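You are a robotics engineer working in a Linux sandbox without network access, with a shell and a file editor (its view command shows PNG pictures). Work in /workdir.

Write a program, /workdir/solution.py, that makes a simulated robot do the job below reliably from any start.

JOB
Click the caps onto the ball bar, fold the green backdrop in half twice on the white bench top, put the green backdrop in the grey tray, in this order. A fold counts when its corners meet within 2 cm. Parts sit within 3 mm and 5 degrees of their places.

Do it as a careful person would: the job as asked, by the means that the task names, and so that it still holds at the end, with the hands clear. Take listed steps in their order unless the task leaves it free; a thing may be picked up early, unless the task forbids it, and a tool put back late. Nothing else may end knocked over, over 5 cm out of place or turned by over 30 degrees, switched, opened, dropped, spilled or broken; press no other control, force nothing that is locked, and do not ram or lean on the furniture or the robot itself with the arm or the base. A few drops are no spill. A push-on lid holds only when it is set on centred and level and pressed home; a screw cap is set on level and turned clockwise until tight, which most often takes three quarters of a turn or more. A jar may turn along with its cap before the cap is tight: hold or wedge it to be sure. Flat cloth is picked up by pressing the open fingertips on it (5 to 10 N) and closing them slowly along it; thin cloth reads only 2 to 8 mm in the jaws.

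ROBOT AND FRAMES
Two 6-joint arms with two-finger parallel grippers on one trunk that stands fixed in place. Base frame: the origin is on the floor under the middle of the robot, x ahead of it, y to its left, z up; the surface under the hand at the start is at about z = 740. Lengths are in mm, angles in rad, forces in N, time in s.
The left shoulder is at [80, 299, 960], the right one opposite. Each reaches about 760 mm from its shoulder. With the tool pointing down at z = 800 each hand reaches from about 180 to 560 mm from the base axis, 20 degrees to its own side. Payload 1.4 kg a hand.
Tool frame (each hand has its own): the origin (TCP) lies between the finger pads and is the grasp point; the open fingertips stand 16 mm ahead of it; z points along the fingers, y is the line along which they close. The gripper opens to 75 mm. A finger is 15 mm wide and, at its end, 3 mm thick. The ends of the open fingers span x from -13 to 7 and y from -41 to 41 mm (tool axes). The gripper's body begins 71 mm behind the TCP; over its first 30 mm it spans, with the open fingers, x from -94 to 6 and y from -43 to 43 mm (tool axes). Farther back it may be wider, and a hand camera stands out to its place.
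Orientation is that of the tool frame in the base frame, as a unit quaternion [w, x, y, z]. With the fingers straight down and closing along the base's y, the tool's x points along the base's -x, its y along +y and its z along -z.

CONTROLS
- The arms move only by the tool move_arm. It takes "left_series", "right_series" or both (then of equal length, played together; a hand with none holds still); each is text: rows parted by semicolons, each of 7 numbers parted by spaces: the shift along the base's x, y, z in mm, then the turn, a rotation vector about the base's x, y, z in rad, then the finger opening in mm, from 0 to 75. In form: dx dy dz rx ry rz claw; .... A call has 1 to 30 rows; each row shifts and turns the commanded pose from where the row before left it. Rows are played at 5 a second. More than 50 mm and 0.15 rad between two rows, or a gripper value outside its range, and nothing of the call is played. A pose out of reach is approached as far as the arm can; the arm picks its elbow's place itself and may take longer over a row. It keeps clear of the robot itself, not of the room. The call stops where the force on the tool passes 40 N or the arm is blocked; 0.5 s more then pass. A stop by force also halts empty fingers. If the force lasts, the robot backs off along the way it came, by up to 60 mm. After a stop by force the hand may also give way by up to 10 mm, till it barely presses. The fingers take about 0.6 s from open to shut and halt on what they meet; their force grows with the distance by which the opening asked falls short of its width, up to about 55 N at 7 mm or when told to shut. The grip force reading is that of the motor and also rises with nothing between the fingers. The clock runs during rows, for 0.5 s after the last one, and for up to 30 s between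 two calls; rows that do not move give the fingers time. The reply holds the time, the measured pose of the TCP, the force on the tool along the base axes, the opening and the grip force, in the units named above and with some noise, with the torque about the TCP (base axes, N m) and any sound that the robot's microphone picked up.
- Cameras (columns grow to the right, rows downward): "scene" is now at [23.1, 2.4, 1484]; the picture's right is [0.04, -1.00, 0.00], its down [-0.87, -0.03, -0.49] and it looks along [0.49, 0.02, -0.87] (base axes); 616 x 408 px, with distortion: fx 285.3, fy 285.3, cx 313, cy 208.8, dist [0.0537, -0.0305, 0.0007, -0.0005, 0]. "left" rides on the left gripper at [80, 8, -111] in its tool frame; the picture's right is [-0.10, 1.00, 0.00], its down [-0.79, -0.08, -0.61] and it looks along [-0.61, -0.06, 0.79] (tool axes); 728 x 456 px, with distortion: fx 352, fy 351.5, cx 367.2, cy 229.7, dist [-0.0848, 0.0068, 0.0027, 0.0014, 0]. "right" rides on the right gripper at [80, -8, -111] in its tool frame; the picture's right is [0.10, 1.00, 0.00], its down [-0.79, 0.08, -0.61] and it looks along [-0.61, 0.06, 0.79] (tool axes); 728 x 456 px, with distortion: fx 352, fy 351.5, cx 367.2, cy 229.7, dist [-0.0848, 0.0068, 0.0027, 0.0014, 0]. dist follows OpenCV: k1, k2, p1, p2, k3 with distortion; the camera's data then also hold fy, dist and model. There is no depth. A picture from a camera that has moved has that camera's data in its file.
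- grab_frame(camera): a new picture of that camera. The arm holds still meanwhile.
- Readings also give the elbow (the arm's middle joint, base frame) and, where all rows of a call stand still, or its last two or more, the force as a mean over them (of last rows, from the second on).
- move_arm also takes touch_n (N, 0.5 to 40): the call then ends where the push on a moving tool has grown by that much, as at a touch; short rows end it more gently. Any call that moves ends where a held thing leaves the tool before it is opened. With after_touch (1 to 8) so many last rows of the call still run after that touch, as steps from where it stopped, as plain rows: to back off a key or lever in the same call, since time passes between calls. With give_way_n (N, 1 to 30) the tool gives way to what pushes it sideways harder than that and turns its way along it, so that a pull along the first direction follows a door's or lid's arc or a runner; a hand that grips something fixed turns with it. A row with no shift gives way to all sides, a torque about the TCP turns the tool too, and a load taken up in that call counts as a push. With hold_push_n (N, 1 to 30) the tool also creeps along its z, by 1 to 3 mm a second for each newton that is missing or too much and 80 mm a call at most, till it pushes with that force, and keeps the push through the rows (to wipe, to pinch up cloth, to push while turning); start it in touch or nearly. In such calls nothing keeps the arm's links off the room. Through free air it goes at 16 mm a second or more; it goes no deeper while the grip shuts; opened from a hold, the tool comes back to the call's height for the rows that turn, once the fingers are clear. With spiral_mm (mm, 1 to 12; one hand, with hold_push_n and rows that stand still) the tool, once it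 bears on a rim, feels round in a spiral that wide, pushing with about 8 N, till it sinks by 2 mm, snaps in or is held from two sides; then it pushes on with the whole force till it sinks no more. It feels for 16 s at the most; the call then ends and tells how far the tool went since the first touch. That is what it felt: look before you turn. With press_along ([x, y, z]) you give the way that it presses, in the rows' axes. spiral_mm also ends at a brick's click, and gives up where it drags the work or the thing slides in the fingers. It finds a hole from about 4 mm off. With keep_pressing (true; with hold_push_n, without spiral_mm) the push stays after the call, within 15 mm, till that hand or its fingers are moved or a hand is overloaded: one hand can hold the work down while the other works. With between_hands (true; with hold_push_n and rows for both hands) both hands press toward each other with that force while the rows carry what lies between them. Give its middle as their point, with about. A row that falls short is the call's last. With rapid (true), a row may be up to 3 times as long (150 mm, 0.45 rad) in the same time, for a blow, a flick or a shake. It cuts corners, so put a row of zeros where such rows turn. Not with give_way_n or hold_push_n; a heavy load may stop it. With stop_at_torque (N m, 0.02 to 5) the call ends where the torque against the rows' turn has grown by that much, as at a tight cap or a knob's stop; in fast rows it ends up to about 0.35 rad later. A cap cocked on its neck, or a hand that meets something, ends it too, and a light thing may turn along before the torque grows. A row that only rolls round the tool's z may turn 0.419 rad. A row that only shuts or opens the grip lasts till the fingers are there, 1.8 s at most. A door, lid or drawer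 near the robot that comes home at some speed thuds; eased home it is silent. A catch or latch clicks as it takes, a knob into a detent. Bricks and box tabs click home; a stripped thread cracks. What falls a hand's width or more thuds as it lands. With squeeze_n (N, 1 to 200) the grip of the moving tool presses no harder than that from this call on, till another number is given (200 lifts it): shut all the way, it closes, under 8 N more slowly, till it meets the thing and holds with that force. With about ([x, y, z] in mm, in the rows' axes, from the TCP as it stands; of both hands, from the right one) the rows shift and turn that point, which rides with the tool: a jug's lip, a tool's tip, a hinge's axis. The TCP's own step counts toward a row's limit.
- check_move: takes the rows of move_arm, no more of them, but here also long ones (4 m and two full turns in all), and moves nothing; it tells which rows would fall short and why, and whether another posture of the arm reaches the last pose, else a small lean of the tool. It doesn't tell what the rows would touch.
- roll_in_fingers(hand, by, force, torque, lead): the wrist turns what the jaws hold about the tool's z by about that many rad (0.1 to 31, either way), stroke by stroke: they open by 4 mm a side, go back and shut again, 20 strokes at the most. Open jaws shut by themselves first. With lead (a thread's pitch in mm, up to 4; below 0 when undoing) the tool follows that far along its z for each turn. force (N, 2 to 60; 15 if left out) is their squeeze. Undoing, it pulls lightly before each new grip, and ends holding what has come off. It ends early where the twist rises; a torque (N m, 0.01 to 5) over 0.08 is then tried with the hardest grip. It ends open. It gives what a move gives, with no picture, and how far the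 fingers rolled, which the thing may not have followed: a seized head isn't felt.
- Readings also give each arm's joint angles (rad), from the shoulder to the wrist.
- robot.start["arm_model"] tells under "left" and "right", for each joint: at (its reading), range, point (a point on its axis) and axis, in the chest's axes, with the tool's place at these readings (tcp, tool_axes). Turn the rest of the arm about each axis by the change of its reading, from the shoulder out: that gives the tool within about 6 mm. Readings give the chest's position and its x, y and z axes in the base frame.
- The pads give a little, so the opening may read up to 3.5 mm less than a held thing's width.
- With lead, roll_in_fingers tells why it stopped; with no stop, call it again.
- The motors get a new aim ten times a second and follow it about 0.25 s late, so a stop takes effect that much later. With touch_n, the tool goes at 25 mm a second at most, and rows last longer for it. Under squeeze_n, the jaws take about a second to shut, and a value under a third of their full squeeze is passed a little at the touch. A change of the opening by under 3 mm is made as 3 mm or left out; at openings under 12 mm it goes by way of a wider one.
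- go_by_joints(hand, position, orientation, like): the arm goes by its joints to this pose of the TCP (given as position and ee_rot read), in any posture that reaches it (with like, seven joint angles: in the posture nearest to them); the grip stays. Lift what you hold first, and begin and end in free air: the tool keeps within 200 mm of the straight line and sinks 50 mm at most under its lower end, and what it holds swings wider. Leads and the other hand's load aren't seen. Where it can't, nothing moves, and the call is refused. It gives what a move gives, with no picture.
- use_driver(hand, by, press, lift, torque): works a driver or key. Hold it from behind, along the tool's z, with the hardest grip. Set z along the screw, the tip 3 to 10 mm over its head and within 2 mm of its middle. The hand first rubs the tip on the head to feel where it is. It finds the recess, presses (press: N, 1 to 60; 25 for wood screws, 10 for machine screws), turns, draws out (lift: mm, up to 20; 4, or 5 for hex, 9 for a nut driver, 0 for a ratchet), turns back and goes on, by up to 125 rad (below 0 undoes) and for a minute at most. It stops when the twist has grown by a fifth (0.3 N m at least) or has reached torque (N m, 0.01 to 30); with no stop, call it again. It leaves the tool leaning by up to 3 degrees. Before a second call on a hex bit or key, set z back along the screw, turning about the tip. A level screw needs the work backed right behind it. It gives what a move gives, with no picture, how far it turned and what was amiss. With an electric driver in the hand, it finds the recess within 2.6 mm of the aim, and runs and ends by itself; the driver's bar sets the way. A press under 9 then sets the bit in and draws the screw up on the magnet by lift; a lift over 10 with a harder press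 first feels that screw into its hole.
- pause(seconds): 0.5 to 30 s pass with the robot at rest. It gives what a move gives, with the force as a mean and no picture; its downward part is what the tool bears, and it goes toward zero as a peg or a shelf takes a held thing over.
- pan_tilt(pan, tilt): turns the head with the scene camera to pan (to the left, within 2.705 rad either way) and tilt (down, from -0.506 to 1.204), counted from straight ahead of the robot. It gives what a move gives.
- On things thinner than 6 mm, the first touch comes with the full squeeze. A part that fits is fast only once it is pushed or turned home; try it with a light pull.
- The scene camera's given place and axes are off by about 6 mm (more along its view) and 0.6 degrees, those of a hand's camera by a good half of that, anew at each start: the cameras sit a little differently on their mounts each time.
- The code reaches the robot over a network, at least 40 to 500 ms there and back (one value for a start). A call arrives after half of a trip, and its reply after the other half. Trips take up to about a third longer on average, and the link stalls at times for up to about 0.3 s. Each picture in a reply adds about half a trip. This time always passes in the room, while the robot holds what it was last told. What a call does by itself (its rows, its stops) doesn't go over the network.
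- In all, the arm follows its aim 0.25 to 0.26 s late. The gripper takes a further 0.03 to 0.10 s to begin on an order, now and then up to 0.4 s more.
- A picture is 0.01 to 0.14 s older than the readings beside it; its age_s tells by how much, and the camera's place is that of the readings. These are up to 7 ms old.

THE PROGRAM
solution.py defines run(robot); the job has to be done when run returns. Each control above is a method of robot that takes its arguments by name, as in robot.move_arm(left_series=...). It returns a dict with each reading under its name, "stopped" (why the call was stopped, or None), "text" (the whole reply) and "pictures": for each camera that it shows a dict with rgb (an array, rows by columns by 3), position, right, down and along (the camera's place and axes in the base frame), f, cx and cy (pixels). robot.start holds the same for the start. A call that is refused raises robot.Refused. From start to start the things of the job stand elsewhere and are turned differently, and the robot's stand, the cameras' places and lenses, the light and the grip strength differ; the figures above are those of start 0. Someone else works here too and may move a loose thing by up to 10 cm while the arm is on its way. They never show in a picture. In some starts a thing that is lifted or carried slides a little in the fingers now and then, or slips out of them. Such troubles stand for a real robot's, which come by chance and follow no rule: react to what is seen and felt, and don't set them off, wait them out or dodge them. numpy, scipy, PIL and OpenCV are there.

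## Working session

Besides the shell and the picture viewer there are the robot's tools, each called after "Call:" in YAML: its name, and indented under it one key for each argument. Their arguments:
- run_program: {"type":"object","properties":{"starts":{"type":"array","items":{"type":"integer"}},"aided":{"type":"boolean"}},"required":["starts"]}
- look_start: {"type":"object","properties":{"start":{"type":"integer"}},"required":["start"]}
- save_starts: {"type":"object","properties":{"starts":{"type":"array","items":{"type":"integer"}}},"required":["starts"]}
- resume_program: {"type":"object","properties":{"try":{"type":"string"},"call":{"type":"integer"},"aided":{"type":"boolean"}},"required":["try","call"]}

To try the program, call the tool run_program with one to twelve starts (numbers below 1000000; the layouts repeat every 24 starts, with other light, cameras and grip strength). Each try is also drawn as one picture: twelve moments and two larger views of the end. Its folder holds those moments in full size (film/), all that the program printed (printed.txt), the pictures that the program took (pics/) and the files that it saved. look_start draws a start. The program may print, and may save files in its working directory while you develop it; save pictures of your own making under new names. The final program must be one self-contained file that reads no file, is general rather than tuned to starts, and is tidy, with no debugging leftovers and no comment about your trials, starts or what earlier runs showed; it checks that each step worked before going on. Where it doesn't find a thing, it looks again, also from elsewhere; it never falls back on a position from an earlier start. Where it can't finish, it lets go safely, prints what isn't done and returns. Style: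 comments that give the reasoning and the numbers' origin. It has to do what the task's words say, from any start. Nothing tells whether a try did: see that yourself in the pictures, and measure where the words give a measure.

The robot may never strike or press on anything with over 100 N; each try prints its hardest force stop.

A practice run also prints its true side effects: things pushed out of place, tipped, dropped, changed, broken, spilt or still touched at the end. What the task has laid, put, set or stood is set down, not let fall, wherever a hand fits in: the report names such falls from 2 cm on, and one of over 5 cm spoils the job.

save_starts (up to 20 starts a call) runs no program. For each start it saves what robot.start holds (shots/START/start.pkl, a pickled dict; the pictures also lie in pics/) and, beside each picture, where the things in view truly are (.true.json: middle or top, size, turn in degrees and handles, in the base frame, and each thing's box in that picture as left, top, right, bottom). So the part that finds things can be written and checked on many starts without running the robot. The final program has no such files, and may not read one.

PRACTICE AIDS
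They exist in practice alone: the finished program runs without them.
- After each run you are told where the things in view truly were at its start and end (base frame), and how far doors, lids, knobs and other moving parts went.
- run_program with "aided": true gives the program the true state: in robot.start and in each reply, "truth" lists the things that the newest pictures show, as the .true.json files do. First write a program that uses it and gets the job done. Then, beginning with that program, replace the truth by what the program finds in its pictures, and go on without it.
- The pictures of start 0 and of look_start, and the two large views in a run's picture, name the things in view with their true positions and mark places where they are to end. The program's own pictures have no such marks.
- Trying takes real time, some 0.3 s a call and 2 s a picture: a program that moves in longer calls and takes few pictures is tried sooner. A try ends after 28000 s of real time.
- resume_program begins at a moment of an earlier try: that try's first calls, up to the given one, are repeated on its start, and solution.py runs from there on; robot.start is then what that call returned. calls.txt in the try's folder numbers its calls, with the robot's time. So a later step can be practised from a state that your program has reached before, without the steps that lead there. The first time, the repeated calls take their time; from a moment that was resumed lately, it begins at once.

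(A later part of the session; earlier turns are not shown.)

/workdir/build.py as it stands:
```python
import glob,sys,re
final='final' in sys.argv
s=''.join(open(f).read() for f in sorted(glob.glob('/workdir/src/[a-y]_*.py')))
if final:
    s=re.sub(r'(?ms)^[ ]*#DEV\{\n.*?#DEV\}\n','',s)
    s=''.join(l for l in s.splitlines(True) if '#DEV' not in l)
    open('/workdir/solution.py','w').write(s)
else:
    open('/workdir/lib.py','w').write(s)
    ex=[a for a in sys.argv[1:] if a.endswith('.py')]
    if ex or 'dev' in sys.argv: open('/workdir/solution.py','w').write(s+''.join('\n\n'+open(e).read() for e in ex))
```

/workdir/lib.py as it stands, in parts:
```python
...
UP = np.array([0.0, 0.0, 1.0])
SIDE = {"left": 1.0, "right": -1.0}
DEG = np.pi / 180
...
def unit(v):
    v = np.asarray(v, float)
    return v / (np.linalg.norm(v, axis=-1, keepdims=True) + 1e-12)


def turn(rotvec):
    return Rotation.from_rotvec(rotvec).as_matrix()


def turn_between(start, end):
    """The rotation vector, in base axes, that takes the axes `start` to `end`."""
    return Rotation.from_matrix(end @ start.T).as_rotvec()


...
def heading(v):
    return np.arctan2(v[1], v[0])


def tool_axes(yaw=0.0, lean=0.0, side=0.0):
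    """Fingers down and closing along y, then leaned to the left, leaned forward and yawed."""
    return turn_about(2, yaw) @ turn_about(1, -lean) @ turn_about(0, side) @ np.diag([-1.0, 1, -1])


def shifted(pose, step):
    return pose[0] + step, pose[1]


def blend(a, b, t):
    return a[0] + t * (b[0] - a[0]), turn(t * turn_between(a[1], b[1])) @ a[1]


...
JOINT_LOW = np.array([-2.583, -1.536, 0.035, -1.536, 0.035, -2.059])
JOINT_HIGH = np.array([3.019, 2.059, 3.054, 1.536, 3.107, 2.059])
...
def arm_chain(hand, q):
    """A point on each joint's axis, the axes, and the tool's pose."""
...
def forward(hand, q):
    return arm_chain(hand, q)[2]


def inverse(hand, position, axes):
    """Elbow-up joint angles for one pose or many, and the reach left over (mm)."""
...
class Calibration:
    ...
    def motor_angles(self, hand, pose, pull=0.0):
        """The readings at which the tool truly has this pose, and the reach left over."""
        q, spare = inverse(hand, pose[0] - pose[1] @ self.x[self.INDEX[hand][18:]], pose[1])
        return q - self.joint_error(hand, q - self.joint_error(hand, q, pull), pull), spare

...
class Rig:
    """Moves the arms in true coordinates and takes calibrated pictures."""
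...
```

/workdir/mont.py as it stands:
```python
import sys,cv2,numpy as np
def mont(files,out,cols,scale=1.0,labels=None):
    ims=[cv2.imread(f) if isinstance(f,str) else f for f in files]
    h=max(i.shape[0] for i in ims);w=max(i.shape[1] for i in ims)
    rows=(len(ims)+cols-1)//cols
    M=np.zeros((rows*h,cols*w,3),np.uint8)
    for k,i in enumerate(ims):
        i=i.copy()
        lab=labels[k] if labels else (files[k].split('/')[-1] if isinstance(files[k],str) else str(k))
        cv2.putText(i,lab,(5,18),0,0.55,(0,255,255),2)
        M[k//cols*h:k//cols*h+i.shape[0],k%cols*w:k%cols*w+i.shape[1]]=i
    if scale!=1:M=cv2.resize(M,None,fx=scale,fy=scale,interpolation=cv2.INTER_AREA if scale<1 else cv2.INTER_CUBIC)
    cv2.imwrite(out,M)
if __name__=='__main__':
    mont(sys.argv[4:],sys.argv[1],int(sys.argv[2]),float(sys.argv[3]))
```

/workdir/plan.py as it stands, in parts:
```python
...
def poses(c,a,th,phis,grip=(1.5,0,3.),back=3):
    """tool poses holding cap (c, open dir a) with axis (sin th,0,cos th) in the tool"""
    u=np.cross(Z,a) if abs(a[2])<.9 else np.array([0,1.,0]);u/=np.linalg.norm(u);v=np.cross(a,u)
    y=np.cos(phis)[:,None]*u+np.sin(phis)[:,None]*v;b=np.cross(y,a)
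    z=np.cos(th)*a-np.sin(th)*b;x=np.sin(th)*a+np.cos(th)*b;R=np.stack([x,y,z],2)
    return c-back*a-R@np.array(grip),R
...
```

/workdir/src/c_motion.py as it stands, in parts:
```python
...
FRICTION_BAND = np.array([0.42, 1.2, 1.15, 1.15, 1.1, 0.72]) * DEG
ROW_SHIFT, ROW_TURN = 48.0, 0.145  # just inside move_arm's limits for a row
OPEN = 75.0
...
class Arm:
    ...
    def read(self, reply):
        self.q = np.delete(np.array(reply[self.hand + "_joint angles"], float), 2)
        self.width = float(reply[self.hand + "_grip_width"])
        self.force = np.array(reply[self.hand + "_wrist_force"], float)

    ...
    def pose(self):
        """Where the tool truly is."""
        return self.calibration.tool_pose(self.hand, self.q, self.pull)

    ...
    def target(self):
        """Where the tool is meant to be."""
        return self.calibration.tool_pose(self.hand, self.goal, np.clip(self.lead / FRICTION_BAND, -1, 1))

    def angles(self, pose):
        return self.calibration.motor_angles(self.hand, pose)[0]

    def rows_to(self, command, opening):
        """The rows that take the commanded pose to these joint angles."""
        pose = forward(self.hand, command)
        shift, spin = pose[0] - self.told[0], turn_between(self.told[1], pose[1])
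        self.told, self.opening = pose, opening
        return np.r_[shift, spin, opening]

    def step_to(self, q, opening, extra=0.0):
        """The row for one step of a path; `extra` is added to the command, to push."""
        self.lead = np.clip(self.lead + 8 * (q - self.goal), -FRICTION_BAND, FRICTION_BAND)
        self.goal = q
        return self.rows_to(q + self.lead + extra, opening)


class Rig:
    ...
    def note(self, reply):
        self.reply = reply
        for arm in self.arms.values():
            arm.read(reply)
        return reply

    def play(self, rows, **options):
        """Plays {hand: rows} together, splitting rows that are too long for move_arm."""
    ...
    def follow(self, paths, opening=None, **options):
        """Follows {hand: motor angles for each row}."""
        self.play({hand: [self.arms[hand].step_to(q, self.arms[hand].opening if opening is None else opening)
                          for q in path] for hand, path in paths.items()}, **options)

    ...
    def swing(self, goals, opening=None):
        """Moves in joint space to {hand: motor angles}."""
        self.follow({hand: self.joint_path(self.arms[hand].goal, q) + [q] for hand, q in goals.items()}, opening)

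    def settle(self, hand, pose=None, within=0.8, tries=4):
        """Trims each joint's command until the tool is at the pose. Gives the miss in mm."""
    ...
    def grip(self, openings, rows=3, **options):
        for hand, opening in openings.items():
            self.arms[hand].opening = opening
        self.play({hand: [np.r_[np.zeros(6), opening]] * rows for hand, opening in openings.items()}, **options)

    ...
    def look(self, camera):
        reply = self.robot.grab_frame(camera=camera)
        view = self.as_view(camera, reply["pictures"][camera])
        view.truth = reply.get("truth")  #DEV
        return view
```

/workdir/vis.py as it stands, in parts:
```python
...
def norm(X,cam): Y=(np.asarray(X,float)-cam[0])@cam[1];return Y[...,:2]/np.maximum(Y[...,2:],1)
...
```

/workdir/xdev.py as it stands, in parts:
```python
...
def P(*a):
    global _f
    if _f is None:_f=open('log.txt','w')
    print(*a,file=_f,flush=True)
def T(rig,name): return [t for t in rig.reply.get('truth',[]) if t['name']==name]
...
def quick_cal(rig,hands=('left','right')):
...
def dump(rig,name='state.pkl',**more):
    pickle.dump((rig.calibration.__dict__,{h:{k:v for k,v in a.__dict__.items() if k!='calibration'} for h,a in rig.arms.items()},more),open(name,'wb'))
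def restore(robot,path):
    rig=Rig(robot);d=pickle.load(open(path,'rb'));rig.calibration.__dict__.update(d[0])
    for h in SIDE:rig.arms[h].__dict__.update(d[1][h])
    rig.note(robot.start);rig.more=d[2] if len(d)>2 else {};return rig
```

View /workdir/v/a.png

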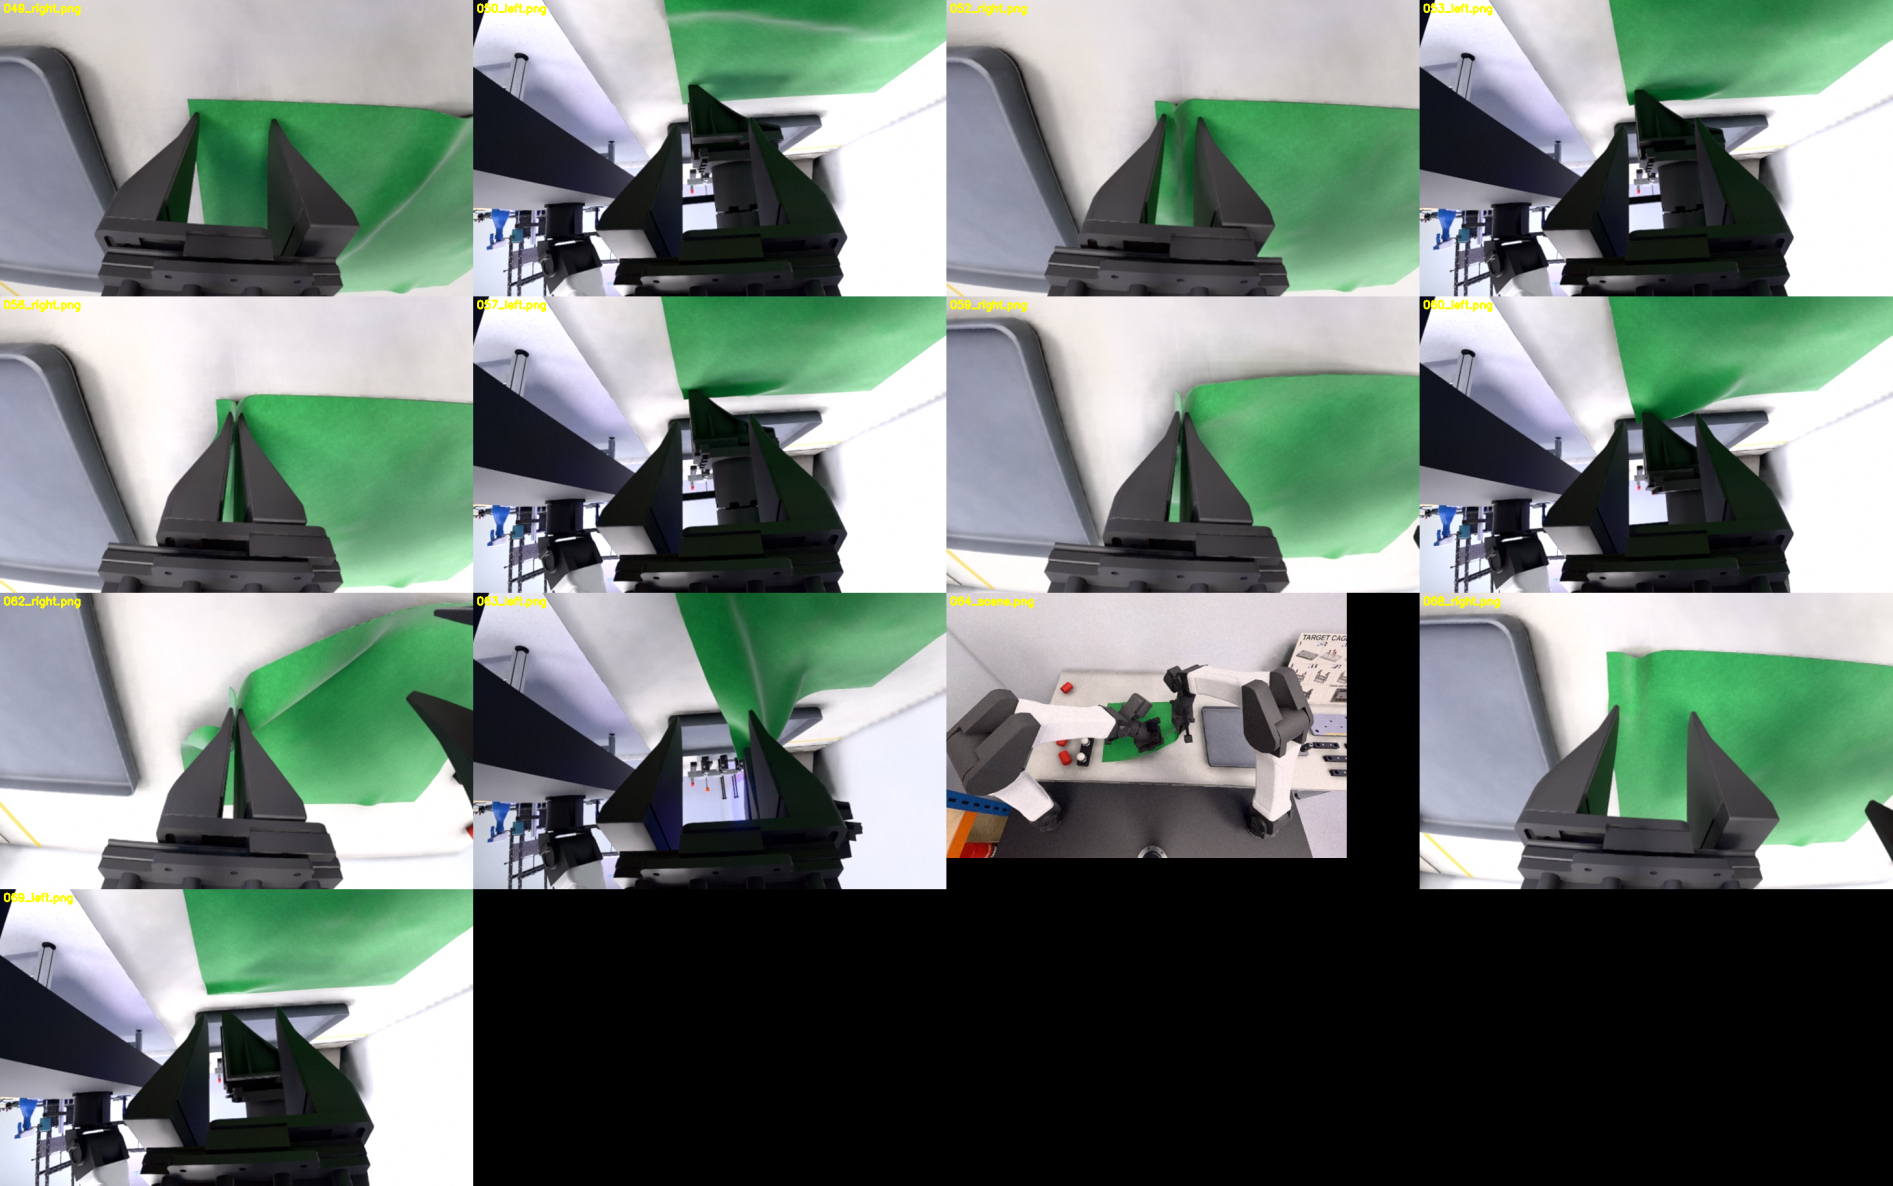

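```bash
cd /workdir
python3 - <<'E'
p='/workdir/src/c_motion.py';s=open(p).read()
s=s.replace('''ROW_SHIFT,''','''STIFFNESS = np.array([80, 80, 80, 10, 10, 10]) * 1000.0  # N mm/rad, from pressing on the bench
ROW_SHIFT,''',1)
s=s.replace('''    def rows_to(self''','''    def give(self, force):
        """How far the commands must lead the joints for the tool to push with this force."""
        points, axes, (tip, _) = arm_chain(self.hand, self.goal)
        return np.cross(axes, tip - points) @ force / STIFFNESS

    def rows_to(self''',1)
open(p,'w').write(s)
E
cat >> xdev.py <<'E'
def cloth(rig):
    c=T(rig,'green backdrop');return np.array(c[0]['own_corners']) if c else None
def st(rig,tag,hands=SIDE):
    c=T(rig,'green backdrop')
    P(tag,'t',rig.reply['time'],*[f"{h[0]} {rig.arms[h].pose[0].round(1)} e{(rig.arms[h].pose[0]-rig.arms[h].target[0]).round(1)} F{rig.arms[h].force} w{rig.arms[h].width}" for h in hands],c and (np.array(c[0].get('own_corners')).astype(int).tolist(),c[0].get('top_z'),c[0].get('lies_open')))
def tip_pose(p,R):
    "pose whose lowest fingertip corner is at height p.z, tip centre over p"
    low=min((R@[x,0,16])[2] for x in(-7,7));c=R@[0,0,16];return np.array([p[0]-c[0],p[1]-c[1],p[2]-low]),R
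def lines(rig,ways,step=15,opening=None,hold=1):
    hs=list(ways);here={h:rig.arms[h].target for h in hs};paths={h:[] for h in hs}
    for k in range(len(ways[hs[0]])):
        n=int(max(max(np.linalg.norm(ways[h][k][0]-here[h][0]),300*np.linalg.norm(turn_between(here[h][1],ways[h][k][1]))) for h in hs)/step)+1
        for h in hs:
            paths[h]+=[rig.arms[h].angles(blend(here[h],ways[h][k],(i+1)/n)) for i in range(n)];here[h]=ways[h][k]
    rig.follow({h:p+p[-1:]*hold for h,p in paths.items()},opening)
def pinch(rig,poses,w,F=9):
    rig.swing({h:rig.arms[h].angles(shifted(p,60*UP)) for h,p in poses.items()},opening=w)
    lines(rig,{h:[shifted(p,12*UP)] for h,p in poses.items()})
    lines(rig,{h:[shifted(p,5*UP)] for h,p in poses.items()},step=4)
    for h in poses:rig.settle(h,shifted(poses[h],5*UP),within=1.2)
    lines(rig,{h:[p] for h,p in poses.items()},step=3)
    rows={}
    for h in poses:
        a=rig.arms[h];e=a.give(-F*UP)
        rows[h]=[a.step_to(a.goal,w,e*t) for t in(.5,1,1)]
    rig.play(rows);st(rig,'press',poses)
    rig.play({h:[np.r_[np.zeros(6),x] for x in list(np.arange(w-4,11,-4))+[0,0,0]] for h in poses})
    for h in poses:rig.arms[h].opening=0
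    st(rig,'shut',poses)
PARK={'left':(np.array([290,420,1020.]),tool_axes(20*DEG)),'right':(np.array([290,-420,1020.]),tool_axes(-20*DEG))}
def park(rig):rig.swing({h:rig.arms[h].angles(PARK[h]) for h in SIDE})
def pics(rig,*c):
    for x in c:rig.look(x)
E
cat > x3.py <<'E'
def run(robot):
    rig=restore(robot,'/workdir/runs/009_start0/state.pkl');cal=rig.calibration
    C=cloth(rig);w=34
    far={'left':C[3],'right':C[2]};near={'left':C[0],'right':C[1]}
    u=unit(C[2]+C[3]-C[0]-C[1]);v=np.cross(UP,u);yaw=heading(u)
    R=tool_axes(yaw,25*DEG)
    g={h:far[h]-7*u-SIDE[h]*v*(w/2+5) for h in SIDE}
    for h in g:g[h][2]=741;P(cal.motor_angles(h,tip_pose(g[h],R)))
    pinch(rig,{h:tip_pose(g[h],R) for h in SIDE},w);pics(rig,'left','right')
    e={h:near[h]+7*u-SIDE[h]*v*(w/2+5) for h in SIDE}
    def way(h,t):
        p=g[h]+(e[h]-g[h])*(1-np.cos(t*np.pi))/2+SIDE[h]*v*10*min(1,4*t,4*(1-t));p[2]=743+105*np.sin(t*np.pi)**.8+5*t
        return tip_pose(p,tool_axes(yaw,(25+20*t)*DEG))
    for ts in(np.linspace(.05,.5,8),np.linspace(.55,.85,6),np.linspace(.88,1,5)):
        lines(rig,{h:[way(h,t) for t in ts] for h in SIDE});st(rig,'arc');pics(rig,'left','right','scene')
    rig.grip({h:w for h in SIDE});st(rig,'open');pics(rig,'left','right')
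    lines(rig,{h:[shifted(way(h,1),70*UP)] for h in SIDE});st(rig,'up');pics(rig,'left','right')
    park(rig);pics(rig,'scene');rig.note(robot.pause(seconds=.5));st(rig,'end');dump(rig)
E
python3 build.py xdev.py x3.py
```

```text
(no output)
```

Call:
resume_program:
  try: "009_start0"
  call: 25
  aided: true

```text
start 0: the program ran to its end; ended at 77 s after 37 calls; force stops 0; side effects: none; picture: runs/011_start0/film.png
truly, at the start (base frame, mm): sphere cap middle [653.0, 451.0, 759.0], turned -31.0 degrees; sphere cap middle [361.0, 394.0, 759.0], turned 169.0 degrees; sphere cap middle [281.0, 362.0, 759.0], turned -144.0 degrees; sphere cap middle [476.0, 379.0, 759.0], turned 149.0 degrees; green backdrop middle [440.0, 44.0, 741.0], its own corners [[278.0, 225.0, 741.0], [296.0, -154.0, 741.0], [604.0, -137.0, 741.0], [582.0, 241.0, 742.0]], 98% lying open; white bench top top [498.0, -295.0, 740.0], turned -90.0 degrees; tray top [412.0, -342.0, 744.0], turned -90.0 degrees; ball bar middle [383.0, 290.0, 771.0], turned -90.0 degrees; grey tray middle [412.0, -342.0, 752.0], turned -90.0 degrees
truly, at the end (base frame, mm): sphere cap middle [653.0, 451.0, 759.0], turned -31.0 degrees; sphere cap middle [361.0, 394.0, 759.0], turned 169.0 degrees; sphere cap middle [281.0, 362.0, 759.0], turned -144.0 degrees; sphere cap middle [476.0, 379.0, 759.0], turned 149.0 degrees; green backdrop middle [383.0, 3.0, 745.0], its own corners [[313.0, 219.0, 741.0], [284.0, -166.0, 741.0], [278.0, -158.0, 763.0], [562.0, 74.0, 742.0]], 59% lying open; white bench top top [498.0, -295.0, 740.0], turned -90.0 degrees; tray top [412.0, -342.0, 744.0], turned -90.0 degrees; ball bar middle [383.0, 290.0, 771.0], turned -90.0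 degrees; grey tray middle [412.0, -342.0, 752.0], turned -90.0 degrees; hexagon post middle [409.0, -546.0, 776.0], turned -90.0 degrees; hexagon post middle [351.0, -546.0, 776.0], turned -90.0 degrees; hexagon post middle [467.0, -546.0, 776.0], turned -90.0 degrees; hexagon post middle [525.0, -546.0, 776.0], turned -90.0 degrees; hexagon post middle [409.0, -604.0, 776.0], turned -90.0 degrees; hexagon post middle [351.0, -604.0, 776.0], turned -90.0 degrees; post holder middle [438.0, -575.0, 747.0], turned -90.0 degrees
```

```bash
cd /workdir; cat > show.sh <<'E'
#!/bin/bash
# show.sh [cols] [scale] [run]: log + montage of the newest run
d=${3:-$(ls -d runs/* | tail -1)}; echo $d; cut -c1-${W:-300} $d/log.txt; tail -1 $d/calls.txt
python3 mont.py v/a.png ${1:-4} ${2:-0.6} $(ls $d/pics/*.png | grep -v /000_)
E
chmod +x show.sh; ./show.sh
```

```text
runs/011_start0
(array([0.18, 0.93, 1.38, 0.39, 1.67, 0.19]), np.float64(79.77674537463923))
(array([0.35, 1.15, 0.96, 0.6 , 1.66, 0.26]), np.float64(33.76045071978518))
press t 57.1 l [608.8 194.7 759.5] e[ 39.2 -24.3   0.3] F[ 6.2  0.1 15.2] w34.3 r [ 589.8 -115.3  757.2] e[ 0.3  1.5 -2.2] F[ 6.4  2.2 11.6] w33.7 ([[278, 225, 741], [297, -156, 741], [605, -138, 740], [581, 241, 742]], 750.0, 0.99)
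shut t 59.9 l [608.8 181.7 759.1] e[ 39.2 -37.3  -0.2] F[ 3.7 -2.1 14.8] w0.0 r [ 590.8 -115.2  757.3] e[ 1.3  1.6 -2.1] F[ 0.9 -0.2 11.7] w2.0 ([[288, 222, 741], [302, -166, 741], [605, -123, 740], [593, 228, 742]], 754.0, 0.98)
arc t 64.3 l [455.9 196.  849.4] e[ 34.7 -25.2 -17.5] F[ 6.8 -1.2 -0.3] w0.0 r [ 436.3 -136.5  859.9] e[-3.8 -1.5 -6.9] F[ 7.7  2.7 -1.7] w2.0 ([[303, 221, 741], [290, -166, 741], [456, -138, 835], [592, 138, 742]], 858.0, 0.71)
arc t 67.4 l [330.  191.5 807.4] e[ 39.  -18.4 -12.4] F[ 3.4 -1.1  0.2] w0.0 r [ 316.9 -140.9  828.8] e[ 9.2 -3.2  8.8] F[ 4.2  2.3 -0.2] w2.0 ([[313, 219, 741], [284, -166, 741], [339, -143, 805], [562, 74, 742]], 827.0, 0.58)
arc t 68.5 l [327.4 188.2 804.7] e[ 52.4 -14.7  40.3] F[2.5 0.4 2.4] w0.0 r [ 318.1 -140.7  829.4] e[27.2 -8.2 64.9] F[4.2 1.9 0.2] w2.0 ([[313, 219, 741], [284, -166, 741], [341, -143, 806], [562, 74, 742]], 828.0, 0.58)
open t 70.2 l [329.7 186.4 805.8] e[ 54.6 -16.5  41.5] F[1.6 0.6 3.2] w34.0 r [ 318.3 -140.3  829.4] e[27.4 -7.8 64.8] F[3.6 1.5 1.2] w34.0 ([[313, 219, 741], [284, -166, 741], [278, -158, 763], [562, 74, 742]], 771.0, 0.59)
up t 72.2 l [340.7 179.2 878.5] e[ 65.8 -23.8  44.6] F[ 2.2  1.1 -3.6] w34.0 r [ 327.5 -130.2  908.6] e[36.8  2.5 74.9] F[ 0.4 -1.5 -4.4] w34.0 ([[313, 219, 741], [284, -166, 741], [278, -158, 763], [562, 74, 742]], 771.0, 0.59)
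end t 77.0 l [ 379.9  355.8 1018.2] e[ 89.6 -64.   -2.1] F[-8.4 -1.4 -5.6] w34.0 r [ 376.4 -353.7 1030.2] e[86.  66.1  9.9] F[-7.1  2.  -5.8] w34.0 ([[313, 219, 741], [284, -166, 741], [278, -158, 763], [562, 74, 742]], 771.0, 0.59)
62 77.0 s pause
```

View /workdir/v/a.png

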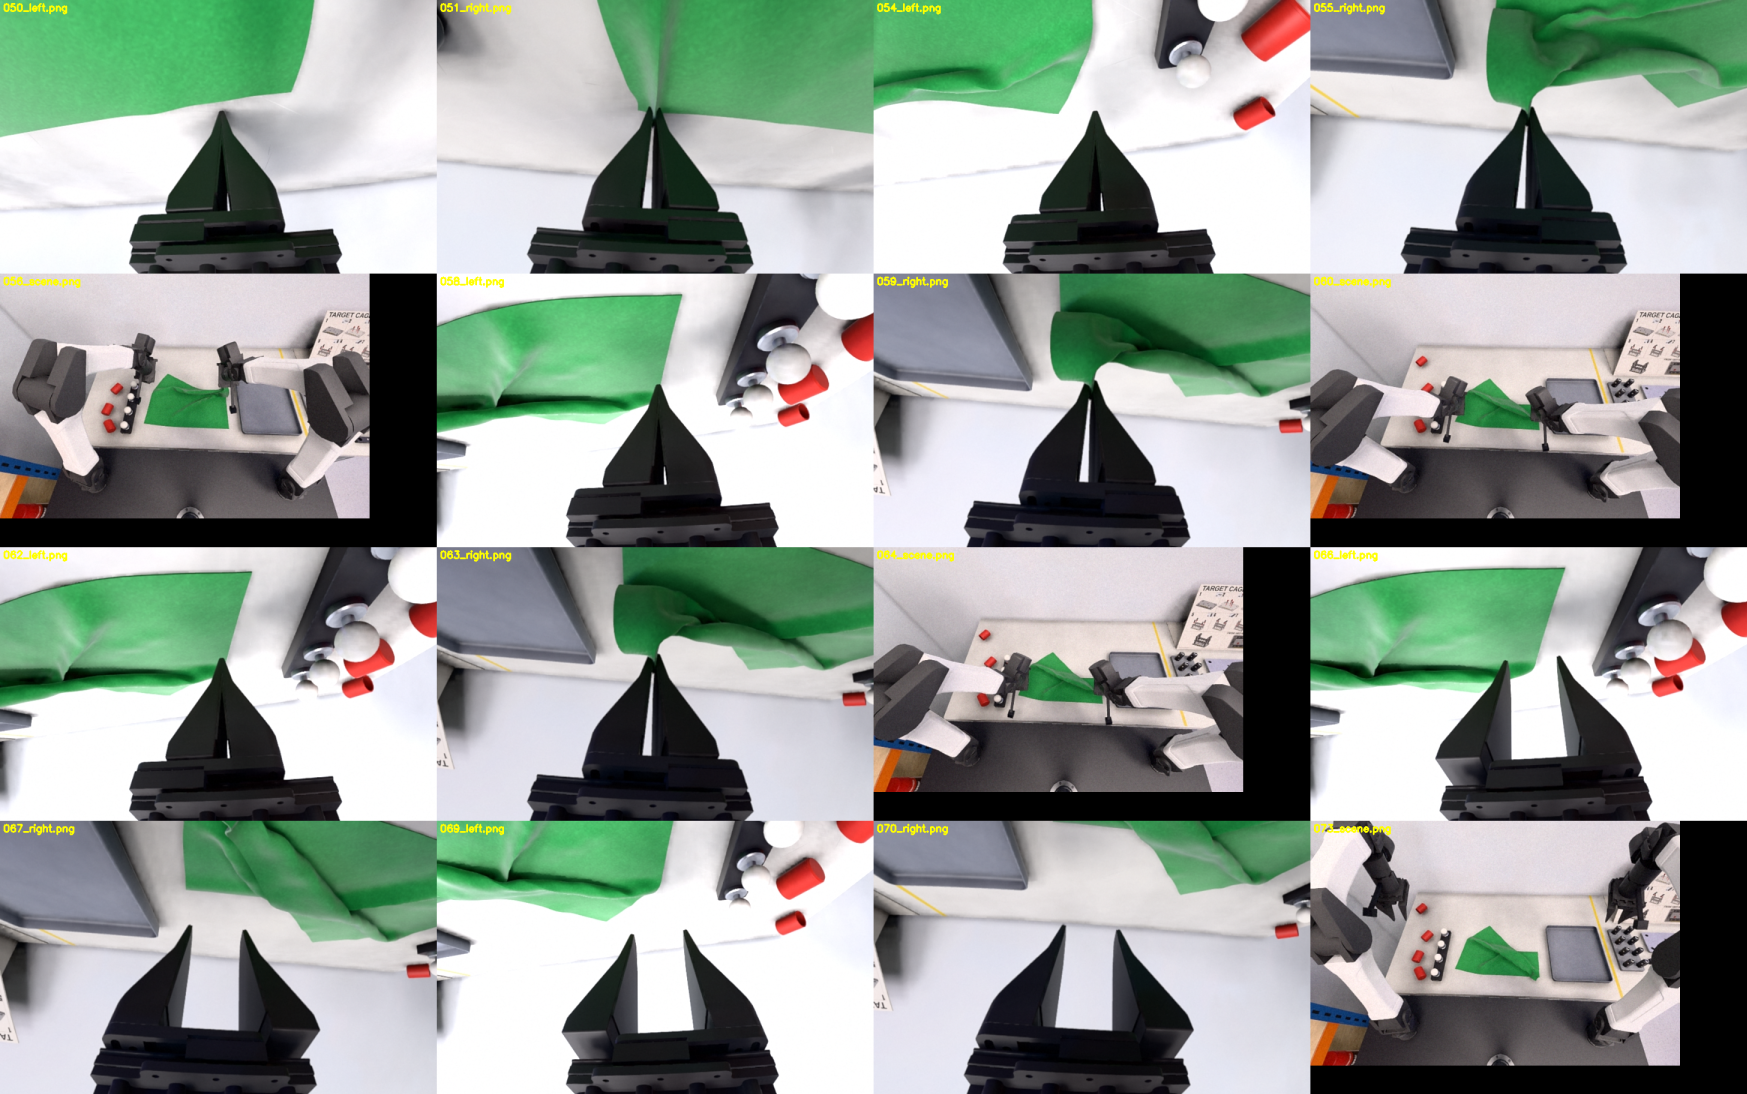

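```bash
cd /workdir && cat >> xdev.py <<'E'
_note=Rig.note
KNOWN=('time','left_','right_','chest','head pan','truth')
def note(self,reply):
    _note(self,reply)
    extra=[l[:260] for l in reply['text'].splitlines() if not l.startswith(KNOWN) and 'joints allow' not in l]
    if extra:P('  REPLY',reply['time'],extra)
    for h,a in self.arms.items():
        d=(inverse(h,*a.told)[0]-a.q)/DEG
        if getattr(self,'watch',0) and np.abs(d).max()>2.5:P('  OFF',reply['time'],h,d)
    return reply
Rig.note=note
E
cat > x1.py <<'E'
def run(robot):
    rig=Rig(robot);rig.watch=1;quick_cal(rig)
    rig.look('scene');rig.note(robot.pause(seconds=.5));st(rig,'end');dump(rig)
E
python3 build.py xdev.py x1.py
```

```text
(no output)
```

Call:
run_program:
  starts: [0]
  aided: true

```text
start 0: the program ran to its end; ended at 40 s after 25 calls; force stops 0; side effects: none; picture: runs/012_start0/film.png
truly, at the start (base frame, mm): sphere cap middle [653.0, 451.0, 759.0], turned -31.0 degrees; sphere cap middle [361.0, 394.0, 759.0], turned 169.0 degrees; sphere cap middle [281.0, 362.0, 759.0], turned -144.0 degrees; sphere cap middle [476.0, 379.0, 759.0], turned 149.0 degrees; green backdrop middle [440.0, 44.0, 741.0], its own corners [[278.0, 225.0, 741.0], [296.0, -154.0, 741.0], [604.0, -137.0, 741.0], [582.0, 241.0, 742.0]], 98% lying open; white bench top top [498.0, -295.0, 740.0], turned -90.0 degrees; tray top [412.0, -342.0, 744.0], turned -90.0 degrees; ball bar middle [383.0, 290.0, 771.0], turned -90.0 degrees; grey tray middle [412.0, -342.0, 752.0], turned -90.0 degrees
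truly, at the end (base frame, mm): sphere cap middle [653.0, 451.0, 759.0], turned -31.0 degrees; sphere cap middle [361.0, 394.0, 759.0], turned 169.0 degrees; sphere cap middle [281.0, 362.0, 759.0], turned -144.0 degrees; sphere cap middle [476.0, 379.0, 759.0], turned 149.0 degrees; green backdrop middle [440.0, 44.0, 741.0], its own corners [[278.0, 225.0, 741.0], [296.0, -154.0, 741.0], [604.0, -137.0, 741.0], [582.0, 241.0, 742.0]], 98% lying open; white bench top top [498.0, -295.0, 740.0], turned -90.0 degrees; tray top [412.0, -342.0, 744.0], turned -90.0 degrees; ball bar middle [383.0, 290.0, 771.0], turned -90.0 degrees; hexagon post middle [351.0, -546.0, 776.0], turned -90.0 degrees; hexagon post middle [409.0, -546.0, 776.0], turned -90.0 degrees; grey tray middle [412.0, -342.0, 752.0], turned -90.0 degrees; hexagon post middle [351.0, -604.0, 776.0], turned -90.0 degrees; hexagon post middle [467.0, -546.0, 776.0], turned -90.0 degrees; hexagon post middle [409.0, -604.0, 776.0], turned -90.0 degrees; post holder middle [438.0, -575.0, 747.0], turned -90.0 degrees; hexagon post middle [467.0, -604.0, 776.0], turned -90.0 degrees
```

```bash
cd /workdir && W=400 ./show.sh; cat runs/012_start0/calls.txt
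```

```text
runs/012_start0
left True [  0.92   0.61 188.  ] [-1.09  0.36  1.25 -0.09 -0.87  0.24]
skip left 50 0 20 45.43166222706287 [406.03 239.51 936.2 ]
skip left -50 0 -20 35.17859278001799 [422.03 349.15 930.22]
  REPLY 8.7 ["left hand out of reach, approached as far as the arm can: row 8 (row 8: the arm would meet the robot's body; short by 7.0 mm and 0.035 rad)"]
  OFF 8.7 left [-0.56 -7.62  9.   -8.18 -1.16 -0.82]
left True [  0.85   3.74 151.  ] [-0.96  0.64  0.38  0.64 -0.73  0.34]
  OFF 10.8 left [ 0.54 -4.13  6.97 -7.17  1.02  2.44]
left True [  0.99   5.76 168.  ] [-0.65  0.93 -0.46  1.33 -0.6   0.47]
  OFF 14.2 left [-0.49 -4.53  7.34 -7.84 -1.03 -2.68]
left True [  0.72   3.82 167.  ] [-0.56  0.84 -0.6   1.57 -0.47  0.6 ]
  OFF 17.0 left [-0.21 -4.76  9.23 -8.17 -1.05  0.66]
left True [  0.94   7.77 174.  ] [-0.49  0.74 -0.67  1.28 -0.4   0.65]
  REPLY 18.9 ['left hand out of reach, approached as far as the arm can: row 6 (row 6: joint 4 at its end (1 is at the shoulder); short by 26.0 mm and 0.052 rad)']
  OFF 18.9 left [ -8.62 -10.74   5.99  -0.89  -1.01  -3.06]
  OFF 24.1 left [ -8.51 -10.68   6.11  -1.    -1.01  -2.94]
right True [  0.96   0.42 108.  ] [-0.13 -0.37  0.41  0.75  1.3  -0.08]
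  OFF 25.9 left [ -8.51 -10.68   6.11  -1.    -0.89  -2.94]
right True [  0.94   0.48 116.  ] [ 0.15 -0.4   0.44  0.79  1.65  0.14]
  OFF 28.2 left [ -8.51 -10.68   6.11  -1.    -0.89  -2.94]
right True [  0.97   0.52 119.  ] [ 0.09 -0.31  0.39  0.71  1.63  0.16]
  OFF 31.2 left [ -8.51 -10.68   6.22  -1.    -0.89  -2.88]
right True [  0.97   0.08 103.  ] [ 0.11 -0.33  0.4   0.71  1.7   0.2 ]
  OFF 33.9 left [ -8.51 -10.68   6.22  -1.12  -0.89  -2.88]
right True [  0.95   0.7  115.  ] [ 0.23 -0.4   0.66  0.45  1.85  0.35]
  OFF 39.3 left [ -8.5  -10.56   6.29  -1.12  -0.89  -2.89]
  OFF 40.5 left [ -8.5  -10.56   6.29  -1.12  -0.89  -2.89]
end t 40.5 l [ 329.3  392.5 1007.1] e[ 38.9 -27.5 -12.4] F[ 0.8  0.3 -2.1] w75.1 r [ 288.9 -421.7 1018.1] e[-2.  -2.6 -1.3] F[ 0.8  1.  -4. ] w75.1 ([[278, 225, 741], [296, -154, 741], [604, -137, 741], [582, 241, 742]], 752.0, 0.98)
25 40.5 s pause
1 5.0 s move_arm
2 6.2 s move_arm
3 6.2 s grab_frame
4 8.7 s move_arm
5 8.8 s grab_frame
6 10.8 s move_arm
7 10.9 s grab_frame
8 14.2 s move_arm
9 14.3 s grab_frame
10 17.0 s move_arm
11 17.0 s grab_frame
12 18.9 s move_arm
13 24.1 s move_arm
14 24.1 s grab_frame
15 25.9 s move_arm
16 25.9 s grab_frame
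17 28.2 s move_arm
18 28.3 s grab_frame
19 31.2 s move_arm
20 31.2 s grab_frame
21 33.9 s move_arm
22 34.0 s grab_frame
23 39.3 s move_arm
24 39.4 s grab_frame
25 40.5 s pause
```

```bash
cd /workdir && cat > x4.py <<'E'
import re
def run(robot):
    rig=Rig(robot);h='left';a=rig.arms[h]
    rig.swing({'right':rig.arms['right'].angles(PARK['right']),h:a.angles((np.array([420,280,950.]),tool_axes(0,10*DEG)))})
    rng=np.random.default_rng(0);out=[]
    while len(out)<420:
        y=rng.uniform(-200,560);z=rng.choice([757,757,780,830,880,950,1020]);yaw=rng.uniform(-110,110)*DEG
        az=np.arctan2(y-300,300);R=turn(rng.uniform(-15,50)*DEG*np.array([np.sin(az),-np.cos(az),0]))@tool_axes(az+yaw,0,0)
        if rng.random()<.5:R=tool_axes(rng.uniform(-30,30)*DEG+az*rng.random(),rng.uniform(-10,50)*DEG)
        for x in(450,400,500,350):
            q,sp=inverse(h,np.array([x,y,z]),R)
            if sp>5 and (q>JOINT_LOW+.03).all() and (q<JOINT_HIGH-.03).all():break
        else:continue
        p=np.array([x,y,z],float);rows=[];cur=a.told
        for qq in np.linspace(a.goal,q,5)[1:]:
            n=forward(h,qq);rows.append(np.r_[n[0]-cur[0],turn_between(cur[1],n[1]),75]);cur=n
        rows.append([100-x,0,0,0,0,0,75])
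        r=robot.check_move(left_series=';'.join(' '.join('%.4f'%v for v in w) for w in rows))
        out.append((p,R,r['text']))
        if len(out)<12:P(p,r['text'][:400])
    pickle.dump(out,open('data.pkl','wb'))
E
python3 build.py xdev.py x4.py
```

```text
(no output)
```

Call:
run_program:
  starts: [0]
  aided: true

```text
start 0: the program ran to its end; ended at 31 s after 421 calls; force stops 0; side effects: none; picture: runs/013_start0/film.png
truly, at the start (base frame, mm): sphere cap middle [653.0, 451.0, 759.0], turned -31.0 degrees; sphere cap middle [361.0, 394.0, 759.0], turned 169.0 degrees; sphere cap middle [281.0, 362.0, 759.0], turned -144.0 degrees; sphere cap middle [476.0, 379.0, 759.0], turned 149.0 degrees; green backdrop middle [440.0, 44.0, 741.0], its own corners [[278.0, 225.0, 741.0], [296.0, -154.0, 741.0], [604.0, -137.0, 741.0], [582.0, 241.0, 742.0]], 98% lying open; white bench top top [498.0, -295.0, 740.0], turned -90.0 degrees; tray top [412.0, -342.0, 744.0], turned -90.0 degrees; ball bar middle [383.0, 290.0, 771.0], turned -90.0 degrees; grey tray middle [412.0, -342.0, 752.0], turned -90.0 degrees
truly, at the end (base frame, mm): sphere cap middle [361.0, 394.0, 759.0], turned 169.0 degrees; sphere cap middle [281.0, 362.0, 759.0], turned -144.0 degrees; sphere cap middle [476.0, 379.0, 759.0], turned 149.0 degrees; green backdrop middle [440.0, 44.0, 741.0], its own corners [[278.0, 225.0, 741.0], [296.0, -154.0, 741.0], [604.0, -137.0, 741.0], [582.0, 241.0, 742.0]], 98% lying open; white bench top top [498.0, -295.0, 740.0], turned -90.0 degrees; tray top [412.0, -342.0, 744.0], turned -90.0 degrees; ball bar middle [383.0, 290.0, 771.0], turned -90.0 degrees; hexagon post middle [351.0, -546.0, 776.0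], turned -90.0 degrees; hexagon post middle [409.0, -546.0, 776.0], turned -90.0 degrees; hexagon post middle [351.0, -604.0, 776.0], turned -90.0 degrees; grey tray middle [412.0, -342.0, 752.0], turned -90.0 degrees; hexagon post middle [467.0, -546.0, 776.0], turned -90.0 degrees; hexagon post middle [409.0, -604.0, 776.0], turned -90.0 degrees; post holder middle [438.0, -575.0, 747.0], turned -90.0 degrees; hexagon post middle [467.0, -604.0, 776.0], turned -90.0 degrees; hexagon post middle [525.0, -546.0, 776.0], turned -90.0 degrees
```

```bash
cd /workdir; cut -c1-420 runs/013_start0/log.txt
```

```text
[450.   284.09 830.  ] left hand would fall short: row 5 (row 5: the arm would meet the robot's body; short by 114.0 mm and 0.0 rad; no clear posture reaches the last pose from here)
[450.   493.69 757.  ] left hand would fall short: row 5 (row 5: the arm would meet the robot's body; short by 180.0 mm and 0.0 rad; no clear posture reaches the last pose from here; it does with the tool turned by [-0.454, -0.07, -0.262] rad about the base axes)
[450.   510.66 757.  ] every row is in reach
[450.   211.51 950.  ] left hand would fall short: row 5 (row 5: the arm would meet the robot's body; short by 125.0 mm and 0.0 rad; another posture of the arm reaches the last pose)
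[450.   267.69 950.  ] left hand would fall short: row 5 (row 5: the arm would meet the robot's body; short by 125.0 mm and 0.0 rad; no clear posture reaches the last pose from here)
[450.   294.35 780.  ] left hand would fall short: row 5 (row 5: the arm would meet the robot's body; short by 120.0 mm and 0.0 rad; no clear posture reaches the last pose from here)
[450.   169.23 950.  ] left hand would fall short: row 5 (row 5: joint 6 at its end (1 is at the shoulder); short by 43.0 mm and 0.0 rad; no clear posture reaches the last pose from here)
[ 450.     44.62 1020.  ] left hand would fall short: row 5 (row 5: joint 4 at its end (1 is at the shoulder); short by 35.0 mm and 0.0 rad; no clear posture reaches the last pose from here; it does with the tool turned by [-0.227, -0.052, -0.122] rad about the base axes)
[ 450.    107.46 1020.  ] left hand would fall short: row 5 (row 5: joint 4 at its end (1 is at the shoulder); short by 43.0 mm and 0.0 rad; no clear posture reaches the last pose from here; it does with the tool turned by [-0.175, -0.017, -0.192] rad about the base axes)
[450.    77.48 757.  ] left hand would fall short: row 5 (row 5: the arm would meet the robot's body; short by 187.0 mm and 0.0 rad; no clear posture reaches the last pose from here)
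[450.   134.69 830.  ] left hand would fall short: row 5 (row 5: the arm would meet the robot's body; short by 101.0 mm and 0.0 rad; no clear posture reaches the last pose from here)
```

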